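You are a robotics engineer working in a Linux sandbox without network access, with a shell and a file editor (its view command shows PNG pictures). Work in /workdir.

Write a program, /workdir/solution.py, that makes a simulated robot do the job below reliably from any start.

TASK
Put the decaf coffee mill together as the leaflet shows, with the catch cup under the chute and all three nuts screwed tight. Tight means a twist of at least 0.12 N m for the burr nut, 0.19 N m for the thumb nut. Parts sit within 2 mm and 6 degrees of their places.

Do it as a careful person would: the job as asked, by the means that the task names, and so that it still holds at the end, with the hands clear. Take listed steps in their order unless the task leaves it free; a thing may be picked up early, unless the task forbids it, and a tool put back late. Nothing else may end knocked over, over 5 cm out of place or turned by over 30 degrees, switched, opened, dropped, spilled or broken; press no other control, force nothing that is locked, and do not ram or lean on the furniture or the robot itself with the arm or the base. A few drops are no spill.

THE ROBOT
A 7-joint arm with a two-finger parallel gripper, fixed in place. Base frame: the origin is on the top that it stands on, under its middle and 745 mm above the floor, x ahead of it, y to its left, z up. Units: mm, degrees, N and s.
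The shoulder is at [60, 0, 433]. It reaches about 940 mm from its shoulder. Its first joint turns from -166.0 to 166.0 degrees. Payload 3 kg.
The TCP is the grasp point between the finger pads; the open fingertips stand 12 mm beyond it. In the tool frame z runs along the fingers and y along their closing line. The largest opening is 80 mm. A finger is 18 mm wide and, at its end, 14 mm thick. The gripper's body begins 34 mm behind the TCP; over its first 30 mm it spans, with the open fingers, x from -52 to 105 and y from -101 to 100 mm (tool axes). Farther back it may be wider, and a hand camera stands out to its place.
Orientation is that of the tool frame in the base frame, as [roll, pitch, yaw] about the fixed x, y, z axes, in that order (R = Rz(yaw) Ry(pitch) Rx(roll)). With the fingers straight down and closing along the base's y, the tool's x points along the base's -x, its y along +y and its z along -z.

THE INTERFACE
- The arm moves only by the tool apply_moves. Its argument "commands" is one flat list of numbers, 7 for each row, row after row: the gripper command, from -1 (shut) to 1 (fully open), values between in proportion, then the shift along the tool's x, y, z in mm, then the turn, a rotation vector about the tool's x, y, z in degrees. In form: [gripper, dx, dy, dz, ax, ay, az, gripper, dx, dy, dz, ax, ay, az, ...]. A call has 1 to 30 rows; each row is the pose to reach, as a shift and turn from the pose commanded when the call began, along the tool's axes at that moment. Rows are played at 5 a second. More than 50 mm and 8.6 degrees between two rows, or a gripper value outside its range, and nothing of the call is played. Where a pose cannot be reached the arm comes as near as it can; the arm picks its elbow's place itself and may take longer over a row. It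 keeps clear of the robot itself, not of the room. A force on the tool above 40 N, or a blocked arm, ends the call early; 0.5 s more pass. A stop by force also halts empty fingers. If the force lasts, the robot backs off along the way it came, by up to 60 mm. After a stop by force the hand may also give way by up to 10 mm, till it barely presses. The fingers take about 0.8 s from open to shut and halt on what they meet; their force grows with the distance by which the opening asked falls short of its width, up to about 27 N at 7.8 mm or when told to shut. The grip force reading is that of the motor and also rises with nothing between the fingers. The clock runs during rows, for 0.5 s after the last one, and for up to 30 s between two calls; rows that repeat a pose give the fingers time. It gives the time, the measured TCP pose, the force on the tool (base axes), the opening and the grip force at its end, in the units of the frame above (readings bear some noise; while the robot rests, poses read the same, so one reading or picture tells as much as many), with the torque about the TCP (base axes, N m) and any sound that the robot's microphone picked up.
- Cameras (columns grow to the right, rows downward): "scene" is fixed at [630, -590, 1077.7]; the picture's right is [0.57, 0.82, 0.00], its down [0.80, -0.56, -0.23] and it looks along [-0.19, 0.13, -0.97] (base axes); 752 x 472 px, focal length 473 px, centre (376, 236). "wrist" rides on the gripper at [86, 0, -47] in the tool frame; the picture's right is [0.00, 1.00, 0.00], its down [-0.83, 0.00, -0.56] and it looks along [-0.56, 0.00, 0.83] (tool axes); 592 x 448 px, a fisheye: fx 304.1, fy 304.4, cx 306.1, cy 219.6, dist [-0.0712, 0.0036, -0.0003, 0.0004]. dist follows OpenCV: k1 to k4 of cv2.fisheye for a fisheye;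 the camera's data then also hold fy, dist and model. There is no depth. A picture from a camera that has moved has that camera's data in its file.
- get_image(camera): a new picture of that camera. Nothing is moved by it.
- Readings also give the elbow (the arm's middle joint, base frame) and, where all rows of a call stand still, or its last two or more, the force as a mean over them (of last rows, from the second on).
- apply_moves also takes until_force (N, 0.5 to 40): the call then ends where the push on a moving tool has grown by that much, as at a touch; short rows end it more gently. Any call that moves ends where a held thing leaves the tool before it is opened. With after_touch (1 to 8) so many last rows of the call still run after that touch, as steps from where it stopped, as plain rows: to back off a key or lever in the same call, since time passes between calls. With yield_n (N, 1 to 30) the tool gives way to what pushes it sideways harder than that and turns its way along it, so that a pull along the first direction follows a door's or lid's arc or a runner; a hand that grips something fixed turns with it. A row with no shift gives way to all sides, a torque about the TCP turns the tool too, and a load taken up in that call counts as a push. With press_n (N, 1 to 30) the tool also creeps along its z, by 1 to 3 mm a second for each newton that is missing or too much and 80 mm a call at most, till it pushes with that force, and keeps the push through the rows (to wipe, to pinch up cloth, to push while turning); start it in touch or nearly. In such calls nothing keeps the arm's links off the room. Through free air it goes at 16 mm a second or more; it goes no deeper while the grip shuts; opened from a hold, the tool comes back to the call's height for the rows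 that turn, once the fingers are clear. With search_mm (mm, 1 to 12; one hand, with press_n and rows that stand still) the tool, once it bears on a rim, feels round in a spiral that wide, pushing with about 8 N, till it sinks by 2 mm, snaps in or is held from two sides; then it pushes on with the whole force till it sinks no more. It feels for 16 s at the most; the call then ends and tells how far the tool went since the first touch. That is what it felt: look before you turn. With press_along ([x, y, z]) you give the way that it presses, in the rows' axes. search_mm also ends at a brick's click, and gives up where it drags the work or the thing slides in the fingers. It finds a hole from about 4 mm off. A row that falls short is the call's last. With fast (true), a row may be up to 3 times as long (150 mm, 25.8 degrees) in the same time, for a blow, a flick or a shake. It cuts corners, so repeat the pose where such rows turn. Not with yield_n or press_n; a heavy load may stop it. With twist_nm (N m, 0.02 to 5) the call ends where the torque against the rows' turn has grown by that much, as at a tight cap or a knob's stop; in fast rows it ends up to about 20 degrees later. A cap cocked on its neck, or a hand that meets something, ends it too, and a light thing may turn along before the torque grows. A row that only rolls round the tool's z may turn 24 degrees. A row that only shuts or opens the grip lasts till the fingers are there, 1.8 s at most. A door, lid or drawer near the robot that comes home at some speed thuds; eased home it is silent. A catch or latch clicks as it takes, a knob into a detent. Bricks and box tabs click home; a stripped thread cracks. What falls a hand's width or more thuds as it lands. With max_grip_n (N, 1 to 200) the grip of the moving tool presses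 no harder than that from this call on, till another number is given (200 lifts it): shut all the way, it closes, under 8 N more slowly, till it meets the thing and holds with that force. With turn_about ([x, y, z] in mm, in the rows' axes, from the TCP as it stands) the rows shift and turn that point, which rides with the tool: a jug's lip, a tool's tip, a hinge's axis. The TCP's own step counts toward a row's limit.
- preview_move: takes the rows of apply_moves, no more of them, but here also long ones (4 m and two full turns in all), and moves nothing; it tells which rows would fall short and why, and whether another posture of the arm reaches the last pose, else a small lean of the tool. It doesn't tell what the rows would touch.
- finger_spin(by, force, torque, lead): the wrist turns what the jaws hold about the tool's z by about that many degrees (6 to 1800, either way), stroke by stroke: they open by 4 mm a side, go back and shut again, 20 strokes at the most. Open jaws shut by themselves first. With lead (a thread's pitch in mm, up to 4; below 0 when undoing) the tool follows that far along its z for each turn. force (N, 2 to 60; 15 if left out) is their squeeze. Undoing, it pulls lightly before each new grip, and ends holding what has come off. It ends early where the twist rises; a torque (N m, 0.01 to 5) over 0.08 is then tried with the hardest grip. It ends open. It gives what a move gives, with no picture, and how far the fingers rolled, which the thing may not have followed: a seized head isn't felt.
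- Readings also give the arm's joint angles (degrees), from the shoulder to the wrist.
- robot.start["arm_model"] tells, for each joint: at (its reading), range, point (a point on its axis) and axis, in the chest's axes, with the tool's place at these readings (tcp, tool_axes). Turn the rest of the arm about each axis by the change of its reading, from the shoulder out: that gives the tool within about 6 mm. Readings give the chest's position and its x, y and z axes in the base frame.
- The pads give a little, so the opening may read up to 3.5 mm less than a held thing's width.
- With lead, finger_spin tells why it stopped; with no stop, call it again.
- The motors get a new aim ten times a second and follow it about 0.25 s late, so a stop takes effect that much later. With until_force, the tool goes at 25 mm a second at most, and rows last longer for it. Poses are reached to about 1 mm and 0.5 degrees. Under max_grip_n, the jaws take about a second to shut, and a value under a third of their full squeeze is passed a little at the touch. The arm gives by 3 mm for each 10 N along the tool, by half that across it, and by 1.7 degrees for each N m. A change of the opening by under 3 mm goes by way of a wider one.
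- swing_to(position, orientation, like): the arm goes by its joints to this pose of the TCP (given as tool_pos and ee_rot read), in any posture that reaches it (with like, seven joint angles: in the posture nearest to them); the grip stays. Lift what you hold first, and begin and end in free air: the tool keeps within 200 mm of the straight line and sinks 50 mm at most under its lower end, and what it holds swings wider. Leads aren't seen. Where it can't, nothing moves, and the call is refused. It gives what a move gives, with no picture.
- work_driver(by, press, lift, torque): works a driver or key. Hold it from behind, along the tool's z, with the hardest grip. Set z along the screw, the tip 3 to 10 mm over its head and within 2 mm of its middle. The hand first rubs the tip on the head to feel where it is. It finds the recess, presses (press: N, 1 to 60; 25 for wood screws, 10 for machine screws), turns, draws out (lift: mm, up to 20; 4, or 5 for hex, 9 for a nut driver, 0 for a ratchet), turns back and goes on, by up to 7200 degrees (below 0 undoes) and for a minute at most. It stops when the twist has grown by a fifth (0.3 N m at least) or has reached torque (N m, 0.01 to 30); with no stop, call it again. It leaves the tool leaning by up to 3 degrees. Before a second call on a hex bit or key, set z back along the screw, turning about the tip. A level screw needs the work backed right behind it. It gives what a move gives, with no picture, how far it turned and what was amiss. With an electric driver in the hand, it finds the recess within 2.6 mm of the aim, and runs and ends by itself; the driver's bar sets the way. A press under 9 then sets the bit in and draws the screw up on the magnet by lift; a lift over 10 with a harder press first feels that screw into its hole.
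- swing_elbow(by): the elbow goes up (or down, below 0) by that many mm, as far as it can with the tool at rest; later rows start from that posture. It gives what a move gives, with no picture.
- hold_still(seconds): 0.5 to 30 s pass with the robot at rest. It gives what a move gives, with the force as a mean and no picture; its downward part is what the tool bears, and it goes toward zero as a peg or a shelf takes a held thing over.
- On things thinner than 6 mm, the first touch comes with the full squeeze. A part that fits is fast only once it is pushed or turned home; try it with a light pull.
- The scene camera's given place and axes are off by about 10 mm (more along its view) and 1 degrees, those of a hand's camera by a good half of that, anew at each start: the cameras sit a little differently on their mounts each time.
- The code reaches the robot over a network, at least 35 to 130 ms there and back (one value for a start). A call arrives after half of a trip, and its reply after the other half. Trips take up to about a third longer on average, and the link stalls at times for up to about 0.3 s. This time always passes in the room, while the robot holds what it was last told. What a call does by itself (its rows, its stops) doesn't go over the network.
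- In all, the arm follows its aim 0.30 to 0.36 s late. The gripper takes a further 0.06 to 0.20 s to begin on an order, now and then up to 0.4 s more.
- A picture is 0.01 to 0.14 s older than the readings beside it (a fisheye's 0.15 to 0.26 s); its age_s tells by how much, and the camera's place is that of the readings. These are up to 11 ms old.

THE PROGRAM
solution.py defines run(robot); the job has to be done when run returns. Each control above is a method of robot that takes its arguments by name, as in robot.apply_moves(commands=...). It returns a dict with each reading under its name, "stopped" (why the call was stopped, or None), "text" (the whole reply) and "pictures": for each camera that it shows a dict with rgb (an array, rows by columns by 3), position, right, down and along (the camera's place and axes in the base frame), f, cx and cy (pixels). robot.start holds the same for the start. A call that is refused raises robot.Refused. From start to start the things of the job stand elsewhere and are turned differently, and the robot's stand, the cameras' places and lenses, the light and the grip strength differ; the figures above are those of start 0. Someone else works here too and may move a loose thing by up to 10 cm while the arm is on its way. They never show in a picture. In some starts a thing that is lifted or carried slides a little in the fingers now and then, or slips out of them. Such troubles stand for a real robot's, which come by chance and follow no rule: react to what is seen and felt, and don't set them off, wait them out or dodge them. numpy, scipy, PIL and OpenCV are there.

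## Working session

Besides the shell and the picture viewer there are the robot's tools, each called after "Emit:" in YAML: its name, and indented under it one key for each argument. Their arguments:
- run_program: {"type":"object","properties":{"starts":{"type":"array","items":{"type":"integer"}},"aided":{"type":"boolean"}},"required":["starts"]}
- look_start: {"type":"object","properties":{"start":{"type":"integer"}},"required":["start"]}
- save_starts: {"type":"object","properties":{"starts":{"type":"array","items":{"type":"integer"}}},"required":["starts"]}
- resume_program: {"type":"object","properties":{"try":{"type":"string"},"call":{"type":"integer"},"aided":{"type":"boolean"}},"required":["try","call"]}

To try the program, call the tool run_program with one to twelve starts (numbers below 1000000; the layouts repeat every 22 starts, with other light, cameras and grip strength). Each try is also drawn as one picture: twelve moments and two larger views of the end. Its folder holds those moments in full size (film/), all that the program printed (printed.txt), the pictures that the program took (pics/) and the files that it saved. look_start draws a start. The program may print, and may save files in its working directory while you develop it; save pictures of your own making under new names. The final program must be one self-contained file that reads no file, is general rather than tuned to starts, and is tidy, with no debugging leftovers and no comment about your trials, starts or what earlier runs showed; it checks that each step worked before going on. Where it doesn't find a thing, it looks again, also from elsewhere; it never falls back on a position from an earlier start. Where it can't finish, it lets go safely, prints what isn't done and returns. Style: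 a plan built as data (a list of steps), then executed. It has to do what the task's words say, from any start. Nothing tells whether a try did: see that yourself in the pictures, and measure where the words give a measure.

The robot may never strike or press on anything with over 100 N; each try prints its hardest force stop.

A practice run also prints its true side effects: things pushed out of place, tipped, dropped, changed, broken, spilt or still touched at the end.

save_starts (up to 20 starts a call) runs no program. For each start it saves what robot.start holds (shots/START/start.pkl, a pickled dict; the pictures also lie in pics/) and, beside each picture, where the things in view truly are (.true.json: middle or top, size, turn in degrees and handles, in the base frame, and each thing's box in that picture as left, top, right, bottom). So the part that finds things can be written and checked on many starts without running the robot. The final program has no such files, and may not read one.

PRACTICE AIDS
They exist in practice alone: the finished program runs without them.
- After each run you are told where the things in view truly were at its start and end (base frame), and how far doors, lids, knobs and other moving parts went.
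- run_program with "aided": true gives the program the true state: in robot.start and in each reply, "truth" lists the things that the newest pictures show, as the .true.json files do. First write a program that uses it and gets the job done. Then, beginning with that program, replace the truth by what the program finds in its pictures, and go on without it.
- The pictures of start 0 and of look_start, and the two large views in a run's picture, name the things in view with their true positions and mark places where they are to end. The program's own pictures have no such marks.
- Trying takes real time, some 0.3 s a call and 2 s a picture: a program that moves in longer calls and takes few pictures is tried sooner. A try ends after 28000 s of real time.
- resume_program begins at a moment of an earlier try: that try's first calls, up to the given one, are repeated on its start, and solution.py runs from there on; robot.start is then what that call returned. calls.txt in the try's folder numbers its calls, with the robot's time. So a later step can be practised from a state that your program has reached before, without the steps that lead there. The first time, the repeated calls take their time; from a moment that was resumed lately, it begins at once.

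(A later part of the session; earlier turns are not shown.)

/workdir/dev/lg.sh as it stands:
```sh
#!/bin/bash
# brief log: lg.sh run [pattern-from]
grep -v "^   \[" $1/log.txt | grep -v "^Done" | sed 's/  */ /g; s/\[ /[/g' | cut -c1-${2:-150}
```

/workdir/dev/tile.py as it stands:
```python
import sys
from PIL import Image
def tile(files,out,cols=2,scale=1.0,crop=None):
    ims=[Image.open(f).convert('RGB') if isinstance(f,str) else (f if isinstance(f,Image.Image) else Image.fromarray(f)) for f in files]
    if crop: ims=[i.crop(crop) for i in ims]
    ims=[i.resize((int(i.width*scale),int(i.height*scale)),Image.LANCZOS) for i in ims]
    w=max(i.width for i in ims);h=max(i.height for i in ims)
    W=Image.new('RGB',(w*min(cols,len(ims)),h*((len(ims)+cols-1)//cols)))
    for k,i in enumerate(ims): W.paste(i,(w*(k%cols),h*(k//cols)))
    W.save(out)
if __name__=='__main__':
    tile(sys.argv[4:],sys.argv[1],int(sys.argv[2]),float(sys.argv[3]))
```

```bash
cd /workdir && cat src/h_grasp.py
```

```text
# ---------------------------------------------------------------------------------------------
# Choosing how to take a part
# ---------------------------------------------------------------------------------------------

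YAWS = [turn(Z, yaw) for yaw in range(0, 360, 30)]
LEANS = [turn(X, 180) @ turn(Y, lean) for lean in range(-25, 51, 5)]


@dataclass(eq=False)
class Hold:
    """A way to hold a part: the tool's pose in the part's frame."""
    tool: np.ndarray
    width: float
    lean: float
    coaxial: bool
    cost: float


@dataclass
class Access:
    """How the hand gets to a part: its poses from the grip outward, and the posture at the last."""
    way: np.ndarray
    joints: np.ndarray
    opening: float
    held: np.ndarray         # the part's pose in the shut hand
    cost: float


def pad_contact(tool, band):
    """The length along which the pads touch the band."""
    line = into(tool, np.arange(band.low + 0.25, band.high, 0.5)[:, None] * Z)
    return 0.5 * np.sum((np.abs(line[:, 0]) <= 9) & (np.abs(line[:, 2] - 3) <= 9))


@functools.cache
def holds(kind):
    """All ways to hold a part; the firmer, the cheaper."""
    found, bulk = [], [Body(kind.solids + list(kind.extras))]
    for rank, band in enumerate(kind.bands):
        span = band.high - band.low
        leans = around(90 if kind.reversible else 180, 15 if len(band.spins) > 1 else 5)
        asides = around(7, 3.5) if band.width < 30 else [0]
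        heights = np.arange(band.low - 7.5, band.high + 8, np.clip(span // 3 / 2, 1.5, 4))
        for spin, shift, lean, aside, height in itertools.product(band.spins, band.shifts, leans, asides, heights):
            tool = pose((0.93 * aside, 0, height)) @ turn(X, 180) @ turn(Y, lean) @ pose(-3 * Z)
            contact = pad_contact(tool, band)
            tool = pose(shift * X) @ turn(Z, spin) @ tool
            if contact >= min(4.5, span):
                cost = (8 / min(contact, 15) + np.hypot(height - kind.balance, 2 * shift) / 80 + (aside / 7) ** 2
                        + abs(lean) / 200 + rank)
                found.append(Hold(tool, band.width, lean, not lean and not aside, cost))
    return [hold for hold in found + end_holds(kind)
            if clearance(bulk, hold.tool, *hand_balls(hold.width + 3, 4), 1) > 0.3]


def end_holds(kind):
    """The ways to hold a round part that lies on its side by its two ends."""
    if kind.keyed or kind.height > 70:
        return []
    radius = min(norm(kind.skin[np.abs(kind.skin[:, 2] - end) < 0.1, :2]).max() for end in (0, kind.height))
    return [Hold(pose(kind.middle) @ turn(X, side) @ pose((0, 0, depth - radius)), round(kind.height), 90, False, cost)
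            for side in (-90, 90) for depth, cost in ((3, 3), (0, 3.3), (-3, 3.6))]


def likenesses(part):
    """The poses at which the part would be the same as it is."""
    kind = part.kind
    if not kind.keyed and 3 < part.tilt < 177:
        part = part.turned(turn(Z, bearing(part.frame[2])))
    return np.array([part.frame @ pose(kind.middle) @ turn(X, flip) @ turn(Z, spin) @ pose(-kind.middle)
                     for spin in range(0, 360, kind.period if kind.keyed else 15)
                     for flip in ((0, 180) if kind.reversible else (0,))])


def awkwardness(tools):
    """Grows as the fingers point less straight down, and as they close less level."""
    slant, roll = angle_between(tools[..., :3, 2], -Z), np.abs(angle_between(tools[..., :3, 1], Z) - 90)
    return np.where((slant < 62) & (roll < 30), (slant / 45) ** 2 + (roll / 25) ** 2, np.inf)


class Planner:
    """Finds holds for a part, and straight ways of access that are free and within the arm's reach."""

    def __init__(self, workplace, part, obstacles=None):
        self.workplace, self.kinematics, self.part = workplace, workplace.kinematics, part
        self.obstacles = obstacles or workplace.obstacles([part])
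        self.frames = likenesses(part)

    def pick(self, hold, limit=np.inf):
        """The best access for taking the part. From the mill it has to rise over the posts."""
        bottom = lowest(self.frames[:1], self.part.kind.hull)[0]
        return self.access(self.frames, hold, max(POST_TOP + 10 - bottom, 45) if bottom > 100 else 45, True, limit)

    def access(self, frames, hold, rise, picking, limit=np.inf):
        """The best access for that hold, with the part at any of the frames."""
        tools = frames @ hold.tool
        points, radii = hand_balls(hold.width + 5, 12)
        costs = awkwardness(tools)
        keep = np.flatnonzero((costs < limit) & (lowest(tools, points) > 1))
        keep = [k for k in keep if clearance(self.obstacles, tools[k], points, radii, 1) > 0]
        if not keep:
            return None
        frames, tools, best = frames[keep], tools[keep], None
        joints, reached = self.kinematics.solve(tools)
        costs = costs[keep] + self.kinematics.strain(joints) + self.workplace.failures(joints)
        for k in sorted(np.flatnonzero(reached), key=costs.__getitem__):
            if costs[k] >= limit:
                break
            ways = [Z] + [-tools[k, :3, 2]] * int(picking and tools[k, 2, 2] > -0.99)
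            for (way, detour), play in itertools.product(zip(ways, (0, 0.3)), (16, 7) if picking else (9, 5)):
                found = self.approach(self.part if picking else Part(self.part.kind, frames[k]), tools[k], joints[k],
                                      rise * way, min(hold.width + play, 80))
                if found is not None:
                    found.cost += costs[k] + detour + 0.5 * (play < 8)
                    if found.cost < limit:
                        best, limit = found, found.cost
                    break
        return best

    def approach(self, part, tool, joints, way, opening):
        """The access along that way, if it is free."""
        balls = hand_balls(opening, 4)
        if clearance(self.obstacles, tool, *balls, 1) < 0.3:
            return None
        shifts = np.array([pose(share * way) for share in np.linspace(0, 1, int(norm(way) / 9) + 2)])
        beside = [body for body in self.obstacles if body is not self.workplace.room and body.solids is not BOARD]
        room = clearance(beside, shifts @ tool, *balls, 10)
        if room < 0.3 or clearance([part], shifts[1:] @ tool, *balls, 1) < 0.3:
            return None
        if part is self.part and (clearance(beside, shifts[-1] @ tool, *balls, 10) < 6
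                                  or clearance(beside, shifts[1:] @ part.frame, part.kind.skin, 0, 1) < -1.5):
            return None
        postures, reached = self.kinematics.refine(shifts[[0, -1]] @ tool, joints)
        if (not reached.all() or np.ptp(postures, axis=0).max() > 40
                or self.workplace.arm_gap(postures, self.obstacles) < 3
                or room < 4 and clearance(beside, shifts @ tool, hand_skin(3), 0, 3) < 3):
            return None
        return Access(shifts @ tool, postures[1], opening, inverse(tool) @ part.frame, 0.8 * (1 - room / 10) ** 2)

    def cheapest(self, options):
        """The best of the options, each a hold with the frames at which the part may be put, how
        far the hand rises there and what that costs: the hold, the access to take and that to put."""
        best, limit, picks = None, np.inf, {}
        bounds = [(awkwardness(self.frames @ hold.tool).min(), awkwardness(goals @ hold.tool).min(), hold.cost + cost)
                  for hold, goals, _, cost in options]
        for k in np.argsort([sum(bound) for bound in bounds]):
            (hold, goals, rise, _), cost = options[k], bounds[k][2]
            if sum(bounds[k]) >= limit:
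                break
            if hold not in picks:
                picks[hold] = self.pick(hold, limit - hold.cost)
            pick = picks[hold]
            put = pick and self.access(goals, hold, rise, False, limit - cost - pick.cost)
            if put:
                best, limit = (hold, pick, put), cost + pick.cost + put.cost - 0.15
            limit -= 0.01
        return best

    def likely_holds(self):
        return [hold for hold in holds(self.part.kind) if awkwardness(self.frames @ hold.tool).min() < np.inf]

    def within_reach(self):
        return any(self.pick(hold, 3.5) for hold in sorted(self.likely_holds(), key=lambda hold: hold.cost))

    def direct(self, seat, rise, screwed):
        """How to take the part straight to its seat. A nut needs room for the hand to turn there."""
        goals = likenesses(seat)
        usable = [hold for hold in self.likely_holds() if abs(hold.lean) <= 60 and (hold.coaxial or not screwed)]
        if screwed:
            usable = [hold for hold in usable
                      if clearance(self.obstacles, goals @ hold.tool, *hand_balls(hold.width + 15, 4), 2) > 1]
        return self.cheapest([(hold, goals, rise, 0) for hold in usable])

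    def parking_places(self):
        """Poses at the three roomiest places on the board."""
        others = [body for body in self.workplace.screens([self.part]) if body.solids is not BOARD]
        local = lattice(around(300, 20), around(100, 20), [0]).reshape(-1, 3)
        places = carry(self.workplace.board, local + BOARD_MIDDLE + BOARD_TOP * Z)
        room = np.minimum([clearance(others, pose(place), np.array([8 * Z, 70 * Z]), 0, 110) for place in places],
                          (BOARD_HALF - np.abs(local))[:, :2].min(axis=1))
        merit = (room - np.abs(norm(places) - 540) / 8 - norm(places - self.part.middle) / 30
                 - 1e3 * (room < self.part.reach + 12))
        chosen = []
        for _ in range(3):
            place = places[merit.argmax()]
            chosen += [pose(place) @ yaw for yaw in YAWS]
            merit[norm(places - place) < 70] = -np.inf
        return np.array(chosen)

    def parkings(self, hold):
        """The options for setting the part down; the more upright it ends, the cheaper."""
        kind, options = self.part.kind, []
        for leaning in LEANS:
            frame = leaning @ inverse(hold.tool)
            tilt = angle_between(frame[:3, 2], Z)
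            rest = kind.comes_to_rest(tilt)
            if abs(tilt - rest) < (22 if 90 in kind.rests else 65):
                frame = pose(-carry(frame, kind.middle) * (1, 1, 0) - lowest(frame[None], kind.hull) * Z) @ frame
                wrong = min(rest, 180 - rest) if kind.reversible else rest
                options.append((hold, self.parking_places @ frame, 45, wrong / 4 + abs(tilt - rest) / 4))
        return sorted(options, key=lambda option: option[3])

    def by_parking(self):
        """How to take the part to where it can be taken better."""
        return self.cheapest([option for hold in self.likely_holds() for option in self.parkings(hold)[:3]])

    def parking(self):
        """The access for setting the part down as the hand holds it now, or None."""
        arm = self.workplace.arm
        hold = Hold(inverse(self.part.frame) @ arm.tool, round(arm.opening + 1), 0, False, 0)
        return first(self.access(frames, hold, rise, False) for _, frames, rise, _ in self.parkings(hold))


class Nook:
    """The room round a part in a tight spot. A way for the hand has to keep the least gap, in a
    posture that has been tried in vain less often than patience allows."""

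    CELL, FAR = 3, 30

    def __init__(self, workplace, part, obstacles, least=3, patience=2):
        self.workplace, self.part, self.obstacles = workplace, part, obstacles
        self.least, self.patience, self.random = least, patience, workplace.random
        self.shell = skin(part.solids, part.kind.reach / 3.5)
        self.corner = part.middle * (1, 1, 0) - (240, 240, 6)
        self.distances = np.full((161, 161, 113), self.FAR, np.float32)
        for body in obstacles:
            self.enter(body)

    def enter(self, body):
        """Enters a body in the grid of distances."""
        for solid in body.solids:
            cells = (carry(body.frame, skin([solid], solid.reach / 4)) - self.corner) / self.CELL
            low, high = np.clip([cells.min(axis=0) - 11, cells.max(axis=0) + 12], 0, self.distances.shape).astype(int)
            for row in range(low[0], high[0]) if np.all(high > low) else ():
                slab = self.distances[row, low[1]:high[1], low[2]:high[2]]
                points = self.corner + self.CELL * lattice([row], *map(np.arange, low[1:], high[1:])).reshape(-1, 3)
                np.minimum(slab, solid.distance(into(body.frame, points)).reshape(slab.shape), out=slab)

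    def distance(self, frames, points):
        cells = (points @ frames[:, :3, :3].transpose(0, 2, 1) + frames[:, None, :3, 3] - self.corner) / self.CELL
        return ndimage.map_coordinates(self.distances, np.moveaxis(cells, -1, 0), order=1, mode="nearest").min(axis=1)

    def hand_gaps(self, tools, openings, step):
        """How much room the hand has at each pose. The fingers need less than its body."""
        finger = skin(fingers(0)[:3], max(step / 2, 4)) + np.reshape(openings, (-1, 1, 1)) / 2 * Y
        tips = self.distance(tools, np.concatenate([finger, finger * (1, -1, 1)], axis=1))
        return np.minimum(self.distance(tools, hand_skin(step)), np.minimum(4 * tips - 1, tips + 11))

    def arm_gaps(self, joints, reached):
        usable = reached & (self.workplace.failures(joints) < self.patience)
        return np.array([self.workplace.arm_gap(posture, self.obstacles) + 2.5 if good else -self.FAR
                         for posture, good in zip(joints, usable)])

    def sliding_gaps(self, frames):
        """How much room the part has where it is pushed to. It needs next to none."""
        return 10 * self.distance(pose(1.5 * Z) @ frames, self.shell) + 11

    def step_out(self, tool, joints, opening, load):
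        """The best small step upward: the gap, the tool's pose and the posture after it."""
        astride = clearance([self.part], tool, *hand_balls(opening, 4), 9) < 8
        closing, best = tool[:3, 1], np.array([Z, 0 * Z])
        for spread in (0.8, 0.3):
            trials = best + self.random.normal(0, spread, (300, 2, 3)) * np.linspace(0, 1.5, 300)[:, None, None]
            shifts, turns = trials.transpose(1, 0, 2)
            shifts[:, 2] = np.maximum(shifts[:, 2], 0.5)
            if astride:
                shifts, turns = shifts - np.outer(shifts @ closing, closing), turns[:, :1] * closing
            tools = motions(1.2 * turns, tool[:3, 3], 7 * unit(shifts)) @ tool
            merits = 2 * unit(shifts)[:, 2] - 0.3 * norm(turns)
            room = 5 * self.distance(tools, load) + 3
            keep = np.argsort(-merits - np.minimum(self.hand_gaps(tools, opening, 12), room))[:25]
            postures, reached = self.workplace.kinematics.refine(tools[keep], joints)
            gaps = np.min([self.hand_gaps(tools[keep], opening, 3), room[keep], self.arm_gaps(postures, reached)], 0)
            k = np.argmax(gaps + merits[keep])
            best = trials[keep[k]]
        return gaps[k], tools[keep[k]], postures[k]

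    def way_out(self, tool, opening, load):
        """Small steps from the tool's pose out into free air, and the posture there. The load's
        points ride with the tool."""
        way, joints = [tool], self.workplace.kinematics.solve(tool)[0][0]
        while len(way) < 24:
            gap, tool, joints = self.step_out(tool, joints, opening, load)
            if gap < self.least:
                break
            way.append(tool)
            if gap > 23 and len(way) > 6:
                return np.array(way), joints
        return None


class Tongs(Nook):
    """Searches for a way to take the part out. The hand may come askew and off centre: the fingers
    push the part into their hold as they shut."""

    def __init__(self, workplace, part, obstacles, **terms):
        super().__init__(workplace, part, obstacles, **terms)
        # The play of the hand's skew, roll and lean and of its shifts aside, up and ahead, and their prices.
        self.play, self.prices = np.array([25, 15, 3, 26, 1, 0.0]), np.array([2, 3, 0, 2.5, 0, 4])
        if not part.kind.keyed and not 20 < part.tilt < 160:
            self.play[[0, 5]], self.prices[0] = (45, 0.27 * part.kind.bands[0].width), 0
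        frames = likenesses(part)
        grips = [(hold, tool) for hold in holds(part.kind)
                 for tool in (frames @ hold.tool)[awkwardness(frames @ hold.tool) < np.inf]]
        self.holds, self.tools = [hold for hold, _ in grips], np.reshape([tool for _, tool in grips], (-1, 4, 4))
        self.costs = np.array([hold.cost for hold in self.holds])
        self.kinship = KDTree((self.tools[:, :3] * (20, 60, 20, 1)).reshape(-1, 12))

    def grips(self, picks, play):
        """For holds with some play: the tool's poses, the openings and where the part is pushed to."""
        tools, (skew, roll, lean, aside, up, ahead) = self.tools[picks], (play * self.play).T[..., None]
        pads, closing = tools[:, :3, 3] + 6 * tools[:, :3, 2], tools[:, :3, 1]
        push = motions(skew * Z, pads, 0) @ motions(0 * pads, pads, aside * closing * (1, 1, 0))
        shifts = up * Z + ahead * tools[:, 2:3, 2] ** 2 * tools[:, :3, 0]
        tools = push @ motions(roll * np.cross(closing, Z) + lean * closing, pads, shifts) @ tools
        local = (carry(self.part.frame, self.shell) - tools[:, None, :3, 3]) @ tools[:, :3, :3]
        openings = 5 + 2 * np.max(np.abs(local[..., 1]) * (np.abs(local[..., 0]) < 13) * (local[..., 2] < 16), axis=1)
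        return tools, np.maximum(openings, [self.holds[k].width + 5 for k in picks]), push @ self.part.frame

    def rate(self, picks, play, step):
        tools, openings, pushed = self.grips(picks, play)
        return np.min([self.hand_gaps(tools, openings, step), np.where(openings > 80, 78 - openings, 11),
                       self.hand_gaps(tools, [self.holds[k].width for k in picks], 60) + 3,
                       self.sliding_gaps(pushed)], axis=0)

    def best_grips(self):
        """Breeds holds with play toward the most room, and returns the best of them."""
        picks = self.random.integers(len(self.tools), size=60000)
        play = self.random.uniform(-1, 1, (len(picks), 6)) * self.random.choice((0.2, 1), (len(picks), 6))
        for spread in (0.3, 0.2, 0.15, 0.12, 0.1, 0.08, 0.06, 0.05, 0.04, 0.03, 0):
            for step, count in ((50, 1500), (12, 200), (3, 200)):
                batches = np.array_split(np.arange(len(picks)), 20)
                gaps = np.concatenate([self.rate(picks[batch], play[batch], step) for batch in batches])
                keep = self.fittest(picks, play, gaps, count)
                picks, play, gaps = picks[keep], play[keep], gaps[keep]
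            gaps = np.minimum(gaps, self.arm_gaps(*self.workplace.kinematics.solve(self.grips(picks, play)[0])))
            keep = self.fittest(picks, play, gaps, 40)
            if not spread:
                return [(picks[[k]], play[[k]], gaps[k]) for k in keep if gaps[k] > self.least]
            akin = self.kinship.query(self.kinship.data[picks[keep]], 40)[1].T.ravel()
            picks, play = np.r_[np.tile(picks[keep], 20), akin % len(self.tools)], np.tile(play[keep], (60, 1))
            play[len(keep):] += self.random.normal(0, spread, play[len(keep):].shape) * (0.4, 1, 2, 0.6, 2, 2)
            play = np.clip(play, -1, 1)

    def fittest(self, picks, play, gaps, count):
        costs = 3 * self.costs[picks] + np.abs(play) @ self.prices - gaps - 4 * np.minimum(gaps - 4.5, 0)
        return np.argsort(costs)[:count]

    def access(self):
        """A hold with its access, or None."""
        for picks, play, gap in self.best_grips()[::4] if self.holds else ():
            (tool,), (opening,), _ = self.grips(picks, play)
            held = inverse(self.tools[picks[0]]) @ self.part.frame
            out = self.way_out(tool, opening, carry(held, self.shell))
            if out is not None:
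                return self.holds[picks[0]], Access(*out, opening, held, -gap)
        return None


class Rake(Nook):
    """Searches for a way to push the part with the fingertips to where it has more room."""

    OPENING, LEAD = 8, 3.5               # the gap between the fingers, and that to the part at first
    STAGES = np.arange(48, -1, -8)       # how far the hand has pushed

    def gain(self, side):
        """How much room a push toward that side wins; none if it is barred or leads off the board."""
        shifts = np.array([pose(far * heading(side)) for far in self.STAGES])
        ends = shifts[[0, -1]] @ pose(self.part.middle)
        outside = (np.abs(into(self.workplace.board, ends[:, :3, 3]) - BOARD_MIDDLE) - BOARD_HALF)[:, :2].max(axis=1)
        if outside[0] > max(outside[1] + 8, -15) or self.sliding_gaps(shifts[:-1] @ self.part.frame).min() < 0:
            return 0
        walls = [body for body in self.obstacles if body is not self.workplace.room and body.solids is not BOARD]
        after, before = (clearance(walls, end, 80 * Z[None], 0, 200) for end in ends)
        return after - before

    def behind(self, side, yaw, lean):
        """The tool's pose with the fingertips just over the ground, and just behind the part."""
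        frame = pose(self.part.middle * (1, 1, 0)) @ turn(Z, side)
        tool = turn(Z, yaw) @ turn(X, 180) @ turn(Y, lean)
        part, tips = into(frame, carry(self.part.frame, self.shell)), carry(tool, skin(fingers(self.OPENING), 4))
        up = part[:, 2].min() + 2.5 - tips[:, 2].min()
        tips = tips[tips[:, 2] + up < part[:, 2].max() + 1]
        return frame @ pose((part[:, 0].min() - self.LEAD - tips[:, 0].max(), -tips[:, 1].mean(), up)) @ tool

    def access(self):
        """No hold, with an access that ends in the push; or None."""
        gains = {side: self.gain(side) for side in range(0, 360, 10)}
        options = [(side, yaw, lean) for side, yaw, lean in itertools.product(gains, range(0, 360, 90), around(60, 5))
                   if gains[side] > 12]
        if not options:
            return None
        starts = np.array([self.behind(*option) for option in options])
        sides, yaws, leans = np.transpose(options)
        pushes = np.array([motions(0 * heading(sides), 0 * Z, far * heading(sides)) @ starts for far in self.STAGES])
        joints, reached = self.workplace.kinematics.solve(starts)
        gaps = [self.hand_gaps(tools, self.OPENING, 6) for tools in pushes] + [self.arm_gaps(joints, reached)]
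        gaps += [self.arm_gaps(*self.workplace.kinematics.refine(pushes[0], joints))]
        self.enter(self.part)
        gaps = np.min(gaps + [self.hand_gaps(starts, self.OPENING, 6)], axis=0)
        costs = 3 * (yaws % 180 > 0) + (leans / 40) ** 2 - np.minimum(gaps, 8) - [gains[side] / 6 for side in sides]
        for k in sorted(np.flatnonzero(gaps > self.least), key=costs.__getitem__)[:20:2]:
            out = self.way_out(starts[k], self.OPENING, np.zeros((1, 3)))
            if out is not None:
                pushed = inverse(starts[k]) @ pose(-self.LEAD * heading(sides[k])) @ self.part.frame
                return None, Access(np.vstack([pushes[:-1, k], out[0]]), out[1], self.OPENING, pushed, -gaps[k])
        return None
```

```bash
cd /workdir && cat dev/k1.py && cat dev/k3.py && cat dev/ed.py && cat dev/data.py
```

```text
import sys
sys.path.insert(0,'dev')
from data import *
def show(n,r,t):
    if r is None: print(n,None,f'{time.time()-t:.0f}s'); return
    h,a=r; w=a.way[0]
    print(n,f'{time.time()-t:.0f}s',h and h.lean,'gap',round(-a.cost,1),'o',round(a.opening),'n',len(a.way),'tcp',w[:3,3],'y',w[:3,1],'z',w[:3,2],'part to',(w@a.held@pose(p.kind.middle))[:3,3])
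def trial(W,p):
    nook=W,p,W.obstacles(W.loose)
    for n,f in (('tongs',lambda:Tongs(*nook)),('rake',lambda:Rake(*nook)),('lax',lambda:Tongs(*nook,least=0,patience=7))):
        t=time.time(); show(n,f().access(),t)
W=rworld('runs/038_start84')[0]; W.board=W.mill
tk=pickle.load(open('runs/038_start84/takes.pkl','rb'))[2]; i,f,sc=tk['loose'][tk['k']]
p=Part(STOCK[i],f,sc); trial(W,p)
p=[q for q in W.loose if q.kind is SPRING and q.middle[0]<-50][0]; print(p.middle,p.frame[:3,2]); trial(W,p)
W=cworld('runs/029_start124'); W.built=[Part(st.kind,W.mill@pose(st.seat)) for st in PLAN[:10]]
p=Part(THUMB_NUT,W.mill@pose((-43,-28,38))@turn(X,180)); print(p.middle); trial(W,p)
p=Part(THUMB_NUT,W.mill@pose((-31,-41,38))@turn(X,180)); print(p.middle); trial(W,p)
import sys
sys.path.insert(0,'dev')
from data import *
r='runs/029_start124'; W=cworld(r); F=callpics(r); ks=sorted(F); M=W.mill
W.built=[Part(st.kind,W.mill@pose(st.seat)) for st in PLAN[:9]]
W.loose=[Part(k,M@pose((200+70*i,-100,12))) for i,k in enumerate((THUMB_NUT,HOPPER,LID))]
W.look_round=lambda *a,**k:[View(pic(F[j]),W.mount,0 if j<1000 else 42) for j in (835,838,841,1086)]
f=Finder(W); f.search_mill(); p=W.loose[-1]; print(p.kind.name,into(M,p.middle),p.score)
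p=f.examine(p); print(p.kind.name,into(M,p.middle),p.score,p.tilt)
w=Planner(W,p).by_parking() or Tongs(W,p,W.obstacles([p])).access(); print(w and (w[0].lean,w[0].width,into(M,w[1].way[0,:3,3]),w[1].opening,len(w)))
def sub(f,a,b,n=1):
    f='/workdir/src/'+f+'.py' if '/' not in f else f
    s=open(f).read(); assert s.count(a)==n,(f,s.count(a),a[:60]); open(f,'w').write(s.replace(a,b))
import os; os.environ["OMP_NUM_THREADS"]=os.environ["OPENBLAS_NUM_THREADS"]="1"
import sys; sys.path.insert(0,'/workdir/dev')
from mill import *
import pickle,time,json,glob,os
from PIL import Image
from tile import tile
np.set_printoptions(precision=2,suppress=True,linewidth=170)
def pic(f):
    p=json.load(open(f[:-4]+'.json')); p['rgb']=np.array(Image.open(f).convert('RGB')); return p
def load(run,mount=np.eye(4)):
    return [View(pic(f),mount) for f in sorted(glob.glob(run+'/pics/*_wrist.png'))[1:]]
def truth(s):
    T={}
    for f in glob.glob(f'/workdir/shots/{s%22}/pics/*.true.json'):
        for t in json.load(open(f))['things']: T[(t['name'],tuple(t['centre']))]=t
    return list(T.values())
MILLS={0:(276,-375,90),10:(460,1,135)}
def tmill(s):
    m=[(*t['centre'][:2],t['yaw']) for t in truth(s) if t['name']=='mill base'] or [MILLS[s%22]]
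    return pose((*m[0][:2],0))@turn(Z,m[0][2])@pose((0,31,0))
def over(v,bodies,centre=None,half=60,out=300,gain=1.0,spacing=3,label=''):
    c=v.project(bodies[0].middle if centre is None else centre); sc=out/(2*half)
    A=np.array([[sc,0,(half-c[0])*sc],[0,sc,(half-c[1])*sc]])
    im=cv2.warpAffine(v.rgb,A,(out,out),flags=cv2.INTER_CUBIC); im=(255*(im/255.)**(1/gain)).astype(np.uint8)
    for b,col in zip(bodies,[(0,255,0),(255,0,255),(255,255,0),(0,255,255)]*9):
        for q in v.trace(b,spacing)[1]@A[:,:2].T+A[:,2]: cv2.circle(im,(int(round(q[0])),int(round(q[1]))),1 if out>250 else 0,col,-1)
    cv2.putText(im,label,(3,13),0,0.42,(255,255,0),1)
    return im
RUNS={int(r.split('start')[1]):r for r in sorted(glob.glob('/workdir/runs/00[789]_*')+glob.glob('/workdir/runs/011_*')) if os.path.exists(r+'/survey.pkl')}
def scene(s):
    r=RUNS[s]; d=pickle.load(open(r+'/survey.pkl','rb')); M=d['mill']
    fixed=[Body(ROBOT_TRUNK),Body(ROBOT_PLATE),Body(BOARD,M),Body(PEGS+RESTS,M),Body(MILL+SWITCH,M),Body(LEAFLET_STAND,d['leaflet'])]
    return load(r,d['mount']),M,fixed
def table_body(vs,M):
    sc,e=best_standing(vs,[Box((-500,0,-1),(500,1,0))],M@pose((0,-300,0)),[0],around(70,1),[0],1,8)
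    return Body([Box((-900,0,-30),(900,800,0))],e),sc
def true_parts(s):
    import re
    return [t for t in truth(s) if t['name'] in [k.name for k in STOCK]]
def centre(p): return carry(p.frame,(p.kind.skin.min(0)+p.kind.skin.max(0))/2)
def places(vs,M,fixed):
    tb=find_table(vs,M); ey=into(M,tb.frame[:3,3])[1]
    return raised_places(vs,M,((-500,ey,6),(500,260,96)),tb,[Body(BOARD+PEGS+RESTS+MILL[:2],M)],[fixed[0],fixed[1],fixed[5],Body(MILL[2:]+SWITCH,M)])
class Fake:
    def __init__(s,k): s.start=pickle.load(open(f'/workdir/shots/{k}/start.pkl','rb'))
def room(M):
    c=np.vstack([into(M,skin(ROBOT_PLATE,500)),WORKSPACE]); return Body([Hollow(c.min(0),c.max(0))],M)
def world(s):
    d=pickle.load(open(RUNS[s]+'/survey.pkl','rb')); M=d['mill']; W=Workplace(Fake(s)); W.mill=M; W.unseen=95; W.room=room(M)
    W.fixed+=[Body(BOARD,M),Body(PEGS+RESTS,M),Body(MILL+SWITCH,M),Body(LEAFLET_STAND,d['leaflet'])]
    W.loose=[Part(STOCK[x[1]],x[2]) for x in pickle.load(open('/workdir/v/gt.pkl','rb')) if x[0]==s]
    return W
def rpics(run): return sorted(glob.glob(run+'/pics/*_wrist.png'))
def rworld(run,k=0):
    d=pickle.load(open(run+'/states.pkl','rb'))[k]; M=d['mill']; s=int(run.split('start')[1])
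    W=Workplace(Fake(s%22)); W.mill=M; W.unseen=95; W.room=room(M); W.mount=d['mount']
    W.fixed+=[Body(BOARD,M),Body(PEGS+RESTS,M),Body(MILL+SWITCH,M),Body(LEAFLET_STAND,d['leaflet'])]
    W.loose=[Part(STOCK[i],f,sc) for i,f,sc in d['loose']]
    W.built=[Part(st.kind,M@pose(st.seat)) for st in PLAN[:d['n']]]
    W.arm.joints,W.arm.tool=d['joints'],d['tool']
    F=Finder(W); F.table=Body([Box((-900,0,-30),(900,800,0))],d['table'])
    return W,F
def rview(run,n,mount,opening=80): return View(pic(rpics(run)[n]),mount,opening)
def callpics(r):
    c=[l.split()[-1] for l in open(r+'/calls.txt')]
    fs=sorted(glob.glob(r+'/pics/*_wrist.png'),key=lambda f:int(os.path.basename(f).split('_')[0]))[1:]
    return dict(zip([k for k,x in enumerate(c) if x=='get_image'],fs))
def rpics(run): return sorted(glob.glob(run+'/pics/*_wrist.png'),key=lambda f:int(os.path.basename(f).split('_')[0]))
def cworld(r):
    """world of a clean run, from its pictures"""
    s=int(r.split('start')[1]); f=r+'/cworld.pkl'
    if not os.path.exists(f):
        vs=[View(pic(x),np.eye(4)) for x in rpics(r)[1:10]]
        M,mount=calibrate(vs[:3],tmill(s),np.eye(4)); M,mount=calibrate(vs,M,mount)
        pickle.dump((M,mount,find_leaflet(vs[:5],M)[1]),open(f,'wb'))
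    M,mount,L=pickle.load(open(f,'rb'))
    W=Workplace(Fake(s%22)); W.mill=W.board=M; W.unseen=95; W.room=room(M); W.mount=mount
    W.fixed+=[Body(BOARD,M),Body(PEGS+RESTS,M),Body(MILL+SWITCH,M),Body(LEAFLET_STAND,L)]
    return W
```

```bash
cd /workdir && cat src/i_hands.py src/j_plan.py
```

```text
# ---------------------------------------------------------------------------------------------
# Handling the parts
# ---------------------------------------------------------------------------------------------

class Assembler:
    """Carries out the steps, and checks each by touch and sight."""

    ATTEMPTS = 14
    HOVER = 18           # the height over its entry at which a part is looked at
    THINNEST = 10        # no part is held with less of an opening
    SQUEEZE, TOUCH, PUSH, PULL = 26, 5, 8, 14        # N
    TWIST_RESERVE, MOST_TWIST = 0.08, 0.8            # N m
    PITCH = 1.25                                     # mm a turn

    def __init__(self, robot):
        self.workplace = Workplace(robot)
        self.arm, self.finder = self.workplace.arm, Finder(self.workplace)
        self.lift = None         # the way along which the latest part was lifted

    def seat(self, step):
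        return Part(step.kind, self.workplace.mill @ pose(step.seat))

    def holding(self):
        lost = self.arm.opening < self.THINNEST or "left the tool" in self.arm.stopped
        return self.workplace.load is not None and not lost

    def prepare(self, plan):
        """Finds the parts, and fetches out those that the growing mill would shut in."""
        workplace, finder = self.workplace, self.finder

        @functools.cache
        def shut_in(part):
            earlier = itertools.takewhile(lambda step: step.kind is not part.kind, plan)
            obstacles = workplace.obstacles(workplace.loose) + [self.seat(step) for step in earlier]
            return not Planner(workplace, part, obstacles).within_reach()

        finder.take_stock()
        for _ in range(self.ATTEMPTS):
            finder.recover()
            part = first(filter(shut_in, reversed(workplace.loose)))
            if part is None:
                break
            with self.attempt():
                self.rearrange(finder.examine(part))

    def carry_out(self, step):
        workplace, finder, part = self.workplace, self.finder, None
        workplace.tried.clear()
        for _ in range(self.ATTEMPTS):
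            part, seat = part or finder.find(step.kind), self.seat(step)
            finder.last_seen, fastened = None, not step.twist
            way = Planner(workplace, part).direct(seat, step.entry - step.seat[2] + self.HOVER, step.twist > 0)
            with self.attempt():
                if way is None:
                    self.rearrange(part)
                elif step.twist and norm(part.middle - seat.middle) < step.thread + 2:
                    self.take(part, *way[:2], screwed_on=True)
                    self.set_down()
                else:
                    self.take(part, *way[:2])
                    self.put_on(step, way[2])
                    fastened = True
            part = None
            if finder.last_seen is not None and norm((finder.last_seen - seat.middle)[:2]) < 30:
                part = self.look_at_seat(step, [workplace.view()])
            if part and fastened and self.sits(part, step):
                workplace.built.append(self.seat(step))
                finder.last_seen = None
                return
            workplace.loose[:0] = filter(None, [part])
        raise Trouble(f"the {step.kind.name} could not be put on")

    @contextlib.contextmanager
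    def attempt(self):
        """After a trouble in it, the hand is emptied so that the work can go on."""
        try:
            yield
        except Trouble as trouble:
            print("Trouble:", trouble)
            self.empty_hand()
            self.workplace.follow_mill()

    def rearrange(self, part, clear_way=True):
        """Brings the part to where it can be taken better, or else a neighbour that is in the way."""
        workplace = self.workplace
        if part is None:
            return
        way = Planner(workplace, part).by_parking() or Tongs(workplace, part, workplace.obstacles([part])).access()
        if way is None:
            nook = workplace, part, workplace.obstacles(workplace.loose)
            way = Tongs(*nook).access() or Rake(*nook).access() or Tongs(*nook, least=0, patience=7).access()
            if way is None:
                raise Trouble(f"the {part.kind.name} can't be taken")
            neighbour = self.hindrance(part, way[1])
            if neighbour is not None:
                if not clear_way:
                    raise Trouble(f"the {part.kind.name} is hemmed in")
                self.rearrange(self.finder.examine(neighbour), False)
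                return
        if way[0] is None:
            self.push(part, way[1])
        else:
            self.take(part, *way[:2], slack=80)
            self.set_down()

    def hindrance(self, part, access):
        """The other loose part that is most in the way of the access, if any."""
        gaps = {other: min(clearance([other], access.way, *hand_balls(access.opening, 4), 30),
                           Part(part.kind, access.way[0] @ access.held).gap_to([other]) + 1,
                           self.workplace.arm_gap(access.joints, [other]))
                for other in self.workplace.loose if other is not part}
        return min((other for other in gaps if gaps[other] < 0), key=gaps.get, default=None)

    def go_to(self, access):
        """Takes the open hand to where the access begins."""
        self.workplace.tried.append(access.joints)
        self.arm.grip(access.opening)
        self.workplace.travel(access.way[-1], access.joints)

    def push(self, part, access):
        """Pushes the part along as far as it goes lightly."""
        self.go_to(access)
        self.arm.follow(access.way[::-1], until_force=self.TOUCH)
        reached = access.way[self.arm.nearest(access.way[:len(Rake.STAGES)])]
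        self.back_out(access.way)
        self.workplace.loose.remove(part)
        self.workplace.loose.insert(0, Part(part.kind, reached @ access.held))

    def take(self, part, hold, pick, slack=3.5, screwed_on=False):
        """Grips and lifts the part. The grip may be wider or narrower than planned by `slack`."""
        workplace, arm, name = self.workplace, self.arm, part.kind.name
        self.go_to(pick)
        if len(pick.way) > 7:
            self.reach_in(pick.way[6:], name)
        way = pose(self.last_look(part)) @ pick.way
        self.reach_in(way, name)
        arm.grip(0, self.SQUEEZE)
        if abs(arm.opening - hold.width + 1) > slack or not self.THINNEST < arm.opening < pick.opening - 1:
            arm.grip(pick.opening)
            self.back_out(way)
            raise Trouble(f"the fingers missed the {name}")
        workplace.loose.remove(part)
        workplace.load = Part(part.kind, nudge(offset(arm.tool, way[0]) * (1, 0, 1, 0, 1, 0)) @ pick.held)
        if screwed_on:
            self.unscrew()
            way = np.array([pose(up * Z) @ arm.aim for up in range(0, 40, 8)])
        self.lift = way
        arm.follow(way[1:], until_force=self.PULL)
        if arm.stopped and self.holding():
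            self.let_go(pick.opening)
            self.back_out(way)
            raise Trouble(f"the {name} did not come along")
        self.look_in_hand()

    def last_look(self, part):
        """How far the part seems shifted from close by. Nothing can be told if it is hidden from there."""
        view, screens = self.workplace.view(), self.workplace.screens([part])
        if view.shows(carry(part.frame, part.kind.skin), screens).mean() < 0.5:
            return np.zeros(3)
        seen = part.fitted([view], screens=screens, stiffness=(30, 30, 1e5, 1e5, 1e5, 30))
        if seen.score < FAINT:
            raise Trouble(f"the {part.kind.name} is no longer where it was")
        return seen.middle - part.middle

    def reach_in(self, way, name):
        """Follows the way to its first pose, and backs out if the hand meets something before that."""
        arm = self.arm
        arm.follow(way[arm.nearest(way)::-1], until_force=self.TOUCH)
        if arm.stopped and norm(offset(arm.tool, way[0])[:3]) > 2:
            self.back_out(way)
            raise Trouble(f"the hand met something on its way to the {name}")

    def back_out(self, way):
        self.arm.follow(way[self.arm.nearest(way):])

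    def look_in_hand(self):
        """Finds how the part sits in the fingers now. Returns the picture."""
        workplace, kind = self.workplace, self.workplace.load.kind
        view = workplace.view()
        if not self.holding():
            raise Trouble(f"the {kind.name} slipped out of the fingers")
        seen = as_held(view, Part(kind, self.arm.tool @ workplace.load.frame), self.arm.tool)
        workplace.load = Part(kind, inverse(self.arm.tool) @ seen.frame)
        return view

    def put_on(self, step, put):
        workplace, arm, name = self.workplace, self.arm, step.kind.name
        workplace.tried.append(put.joints)
        workplace.travel(put.way[-1], put.joints)
        for _ in range(3):
            view = self.look_in_hand()
            planned, load = put.way[0] @ put.held, Part(step.kind, put.way[0] @ workplace.load.frame)
            frame = min(likenesses(load), key=lambda frame: norm(offset(frame, planned)[3:]))
            held = inverse(put.way[0]) @ frame
            if angle_between(frame[:3, 2], Z) > (3 if step.twist else 8) or step.twist and abs(held[0, 3]) > 2:
                raise Trouble(f"the {name} sits askew in the fingers")
            screens = workplace.built + [Part(step.kind, arm.tool @ held)]
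            place = carry(level_fit([view], MILL, workplace.mill, screens, (30, 30, 1e7)), step.seat)
            upright = planned if step.kind.keyed else aligning(frame[:3, 2], Z) @ frame
            goal = pose(place + step.thread * Z, upright[:3, :3])
            if self.let_down(goal @ inverse(held), step.entry - step.seat[2] - step.thread):
                break
            arm.rise(put.way[-1, 2, 3] - arm.aim[2, 3])
        else:
            raise Trouble(f"the {name} does not go down to its seat")
        try:
            workplace.load, self.finder.last_seen = None, goal[:3, 3]
            if step.twist:
                self.screw(step, np.r_[place[:2], put.way[0, 2, 3]])
            else:
                arm.grip(put.opening)
        finally:
            arm.rise(put.way[-1, 2, 3] - arm.aim[2, 3])
        if step.twist:
            workplace.follow_mill()

    def let_down(self, goal, depth):
        """Lowers the tool to the goal, feeling for the way where the part bears on a rim. Tells
        whether it got there with the part."""
        arm = self.arm
        arm.line(pose((depth + 3) * Z) @ goal, 4, until_force=self.TOUCH)
        for feel in (True, True, False):
            arm.line(pose((goal[2, 3] - 4 - arm.aim[2, 3]) * Z) @ arm.aim, 2, until_force=self.TOUCH)
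            if arm.tool[2, 3] - goal[2, 3] < 2.2 or not self.holding():
                return self.holding()
            if feel:
                arm.press_down(self.PUSH, search_mm=4)
                arm.rise(0.3 * max(arm.force[2], 0))
        return False

    def screw(self, step, place):
        """Runs the nut most of the way down, and goes on stroke by stroke with the tool at that place.
        Where the nut withstands more than its twist, it is turned on as far as the pads can turn it."""
        for _ in range(2):
            self.arm.spin(180 * (step.thread / self.PITCH - 1.7), self.PITCH, step.twist + self.TWIST_RESERVE)
            if self.arm.stopped:
                raise Trouble(f"the {step.kind.name} jams on its thread")
        withstood = 0
        for _ in range(14):
            if self.stroke(place, step.twist + self.TWIST_RESERVE):
                self.stroke(place, self.MOST_TWIST)
                withstood += 1
                if withstood == 2:
                    return
        raise Trouble(f"the {step.kind.name} does not get tight")

    def stroke(self, place, twist):
        """Turns the nut between the open fingers by a quarter. Tells whether it withstood the twist."""
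        arm, opening = self.arm, self.arm.asked
        upright = aligning(arm.aim[:3, 2], -Z) @ arm.aim
        arm.line(pose(place, upright[:3, :3]) @ turn(Z, np.clip(-90 - arm.joints[6], -150, 150)))
        arm.grip(0)
        arm.follow([arm.aim @ turn(Z, angle) for angle in range(3, 91, 3)], twist_nm=twist)
        withstood = "torque grew" in arm.stopped
        arm.grip(opening)
        return withstood

    def unscrew(self):
        """Undoes the nut in the fingers until it comes off."""
        width = self.arm.opening
        for _ in range(5):
            self.arm.spin(-900, -self.PITCH, 0.5)
            if self.arm.opening < width + 2:
                break
        self.arm.grip(0, self.SQUEEZE)

    def sits(self, part, step, slack=0):
        miss = part.middle - self.seat(step).middle
        return norm(miss[:2]) < step.play + slack and abs(miss[2]) < 2 + slack and part.tilt < 4 + slack

    def look_at_seat(self, step, views):
        """The step's part as it sits at or over its seat, or None. In doubt, it looks from more sides."""
        workplace, seat = self.workplace, self.seat(step)
        shifts = np.arange(-2, step.entry - step.seat[2] + 3, 0.5)[:, None] * Z
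        for last in (False, True):
            if last:
                workplace.loose.append(seat.moved(pose(shifts[-1])))
                views = views + workplace.look_round(seat.middle, 160, 3, 40, workplace.screens())
                workplace.loose.pop()
            scores = edge_score(views, seat, shifts, screens=workplace.screens()) - norm(shifts) / 500
            seen = seat.moved(pose(shifts[scores.argmax()])).fitted(
                views, screens=workplace.screens(), stiffness=(100, 100, 3, 30, 30, 3))
            if seen.score > FAIR and (last or self.sits(seen, step)):
                return seen
        return None

    def still_holds(self, step):
        """Looks whether the part of a finished step still sits at its place."""
        workplace, seat = self.workplace, self.seat(step)
        built = min(workplace.built, key=lambda part: norm(part.middle - seat.middle))
        views = workplace.look_round(seat.middle, 170, 2, 35, [built])
        workplace.built.remove(built)
        seen = self.look_at_seat(step, views + [workplace.view()] * (not views))
        sits = seen is not None and self.sits(seen, step, 0.8)
        (workplace.built if sits else workplace.loose).append(seat)
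        return sits

    def set_down(self):
        """Sets the held part down at a roomy place on the board."""
        workplace, arm, load = self.workplace, self.arm, self.workplace.load
        put = Planner(workplace, Part(load.kind, arm.tool @ load.frame)).parking()
        if put is None:
            raise Trouble(f"there is no room to set the {load.kind.name} down")
        workplace.tried.append(put.joints)
        workplace.travel(put.way[-1], put.joints)
        self.look_in_hand()
        arm.line(pose(15 * Z) @ put.way[0], 5, until_force=3)
        if not arm.stopped:
            arm.line(pose(-6 * Z) @ put.way[0], 1, until_force=3)
        self.let_go(put.opening)
        arm.line(put.way[-1], 5)

    def let_go(self, opening):
        workplace, arm = self.workplace, self.arm
        part = Part(workplace.load.kind, arm.tool @ workplace.load.frame)
        arm.grip(opening)
        workplace.load, self.finder.last_seen = None, part.middle
        workplace.loose.insert(0, part)

    def empty_hand(self):
        """Sets down what the hand still holds: on the board, or else where it came from or right below."""
        workplace, arm = self.workplace, self.arm
        for _ in range(3):
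            arm.rest(1)
            if self.holding():
                with contextlib.suppress(Trouble):
                    self.set_down()
        if self.holding():
            way = self.lift
            if norm(offset(arm.tool, way[-1])) > 5:
                way = np.array([pose(-down * Z) @ arm.aim for down in np.linspace(arm.aim[2, 3], 0, 30)])
            arm.follow(way[::-1], until_force=3)
            self.let_go(arm.opening + 8)
            self.back_out(way)
        elif workplace.load is not None:
            workplace.load, self.finder.last_seen = None, arm.tool[:3, 3]

    def withdraw(self):
        """Takes the hand clear of the work."""
        workplace = self.workplace
        if workplace.mill is not None:
            with contextlib.suppress(Trouble):
                self.empty_hand()
                workplace.look_at(carry(workplace.mill, (0, -40, 150)), 330, slant=30, but=workplace.screens())


# ---------------------------------------------------------------------------------------------
# The plan
# ---------------------------------------------------------------------------------------------

@dataclass
class Step:
    """One part to put on. Places and heights are in the mill's frame."""
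    words: str
    kind: Kind
    seat: tuple          # where the middle of its underside belongs
    entry: float         # the height from which its underside is let down slowly
    play: float = 2      # how far aside of its seat it may be seen
    thread: float = 0    # for a nut: how far it is screwed down
    twist: float = 0     # and how tight it has to be, in N m


PLAN = [
    Step("set the catch cup into its ring", CUP, (0, CUP_Y, 27), 30, play=1.3),
    Step("slide the sweeper wheel onto the shaft", SWEEPER, (0, 0, 126), SHAFT_TOP),
    Step("slide the cone burr onto the shaft", CONE, (0, 0, 142), SHAFT_TOP),
    Step("screw the burr nut onto the shaft", BURR_NUT, (0, 0, 162.2), SHAFT_TOP, thread=8, twist=0.12),
    Step("set the burr chamber on, its chute over the cup", CHAMBER, (0, 0, DECK_TOP), 178),
    Step("set the ring burr into the chamber", RING, (0, 0, 144), 178),
    Step("slide a spring onto the left post", SPRING, (-POST_X, 0, DECK_TOP), POST_TOP),
    Step("slide a spring onto the right post", SPRING, (POST_X, 0, DECK_TOP), POST_TOP),
    Step("slide the bridge plate onto both posts", PLATE, (0, 0, 166), POST_TOP),
    Step("screw a thumb nut onto the left post", THUMB_NUT, (-POST_X, 0, 174), POST_TOP, thread=8, twist=0.19),
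    Step("screw a thumb nut onto the right post", THUMB_NUT, (POST_X, 0, 174), POST_TOP, thread=8, twist=0.19),
    Step("set the hopper into the bridge plate", HOPPER, (0, 0, 167), 188),
    Step("put the lid on the hopper", LID, (0, 0, 239), 247),
]


def run(robot):
    assembler, to_do = Assembler(robot), list(PLAN)
    try:
        assembler.prepare(PLAN)
        for _ in range(2):
            while to_do:
                assembler.carry_out(to_do[0])
                print("Done:", to_do.pop(0).words)
            to_do = [step for step in PLAN if step.kind in (CUP, LID) and not assembler.still_holds(step)]
            if not to_do:
                break
    except Trouble as trouble:
        print("Stopped:", trouble)
    assembler.withdraw()
    for step in to_do:
        print("Not done:", step.words)
```

```bash
cd /workdir && ls runs/045_start128 && dev/lg.sh runs/045_start128 200 | head -30; cat dev/h_log.py | head -80
```

```text
calls.txt
film
film.png
hands.pkl
log.txt
pics
printed.txt
solution.py
states.pkl
takes.pkl
 search (82s): ['bridge 1.01 0', 'burr ch 1.03 0', 'catch c 1.05 19', 'ring bu 1.00 0', 'hopper 0.96 16', 'sweeper 1.03 0', 'thumb n 1.02 0', 'thumb n 0.99 0', 'cone bu 0.92 0', 'burr nu 0.98 0', 'spr
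 examine (2s): spring [-96.2 264.6 7.4] tilt 90.0 sc 1.06 pic25 TRUE d=[-3.8 0.4 -0.4] tilt 90
 by_parking (2s): None
 access (7s): None
 access (7s): None
 access (0s): None
 access (7s): None
Trouble: the spring can't be taken
 follow_mill (3s): [-0.02 -0.07 -0.08] TRUE [([275.0, 276.0], -180.0)]
 examine (7s): thumb nut [254.3 143.7 7. ] tilt 0.0 sc 1.04 pic31 TRUE d=[-0.3 0.3 -0. ] tilt 0
 by_parking (27s): None
 access (14s): thumb nut lean -5 gap 11.0 o 48 n 9
 last_look [-0.2 0.1 0. ] z 0.0 thumb nut [254.1 143.8 7. ] tilt 0.0 sc 1.01 pic32 TRUE d=[-0.1 0.2 -0. ] tilt 0
 look_in_hand (0s): moved [0. 0.1 0.7] turned [0. -0. 0.] thumb nut [271.4 131.4 58.5] tilt 3.0 sc 1.03 pic33 TRUE d=[-0.4 0.6 -0.5] tilt 3
 parking (0s): lean -5 at [515. 375. 28.] tilt 0
 look_in_hand (0s): moved [-0. 0. 0.] turned [-0. -0. -0.] thumb nut [515.2 374.3 64.3] tilt 0.2 sc 0.99 pic34 TRUE d=[-0.2 0.7 -0.3] tilt 1
 examine (2s): spring [-99.6 264.4 7.4] tilt 90.0 sc 0.95 pic37 TRUE d=[-0.4 0.6 -0.4] tilt 90
 by_parking (2s): None
 access (8s): None
 access (7s): None
 access (1s): RAKE spring to [-99.63 308.95 7.39] lean 50 gap 6.7 n 13
 examine (2s): hopper [-151. 348.2 27.6] tilt 76.5 sc 1.07 pic40 TRUE d=[-0. 0.8 0.4] tilt 76
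 by_parking (1s): hold lean 40 at [-1.93 0. 65.8 ] c1.0 pick lean -37 c0.8 o76 put lean 40 c0.8
 last_look [0.1 -0.1 0. ] z 18.4 hopper [-150.9 348.1 27.6] tilt 76.5 sc 0.97 pic41 TRUE d=[-0.1 0.9 0.4] tilt 76
 look_in_hand (0s): moved [-0.4 0.1 -0.6] turned [-0.2 -0. -0.2] hopper [-150.6 347.6 73.2] tilt 76.5 sc 1.10 pic42 TRUE d=[0.6 0.4 -0.2] tilt 76
 parking (0s): lean 40 at [355. 395. 78.] tilt 0
 look_in_hand (0s): moved [-0. -0. 0.] turned [-0. 0. 0.] hopper [356.1 395.1 96. ] tilt 0.4 sc 1.06 pic43 TRUE d=[-0.1 -0.1 0. ] tilt 0
 examine (3s): spring [-98.8 264.5 7.4] tilt 90.0 sc 0.99 pic46 TRUE d=[-1.2 0.5 -0.4] tilt 90
 by_parking (2s): None
 access (10s): None
import pickle, time, json
np.set_printoptions(precision=2, suppress=True, linewidth=170)
_call=Arm.call
_STD=('time_s','tool_pos','ee_rot','contact_force','wrist_torque','gripper_','joint angles','elbow','chest','joints allow','stops so','mean force')
def _logged(self,control,aim,**a):
    try: _call(self,control,aim,**a)
    except Trouble as e:
        print('   !!',e,np.round(a.get('position',0)),np.round(a.get('like',0))); raise
    extra=' | '.join(l for l in self.text.split('\n') if not l.startswith(_STD)).replace("the force on the tool changed by as much as was asked; the commanded pose now lies on the row's line, as far along as the tool got","TOUCH")
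    opt={k:v for k,v in a.items() if k not in('commands','position','orientation','like','seconds')}
    dq=f" dq={np.abs(self.joints-a['like']).max():.0f} q={self.joints.round().astype(int)}" if 'like' in a else ''
    if control!='hold_still' or extra:
        print(f"   [{self.text.split()[1]}] {control[:5]} p={self.tool[:3,3]} e={(self.tool[:3,3]-aim[:3,3]).round(1)} tilt={angle_between(self.tool[:3,2],-Z):.1f} w={self.opening} F={self.force} Tz={self.torque[2]}{dq} {opt or ''} {extra}")
Arm.call=_logged
def true_mill(robot,T=None):
    for t in T or robot.get_image(camera='wrist').get('truth') or []:
        if t['name']=='mill base': return pose((*t['centre'][:2],0))@turn(Z,t['yaw'])@pose((0,31,0))
import builtins
_logf=open('log.txt','w',buffering=1)
def print(*a,**k): builtins.print(*a,**k,file=_logf)
def say(*a): builtins.print(*a); print(*a)
_read=Arm.read
def _read2(self,reply):
    self.text,self.torque=reply['text'],np.array(reply['wrist_torque']); _read(self,reply)
Arm.read=_read2
```

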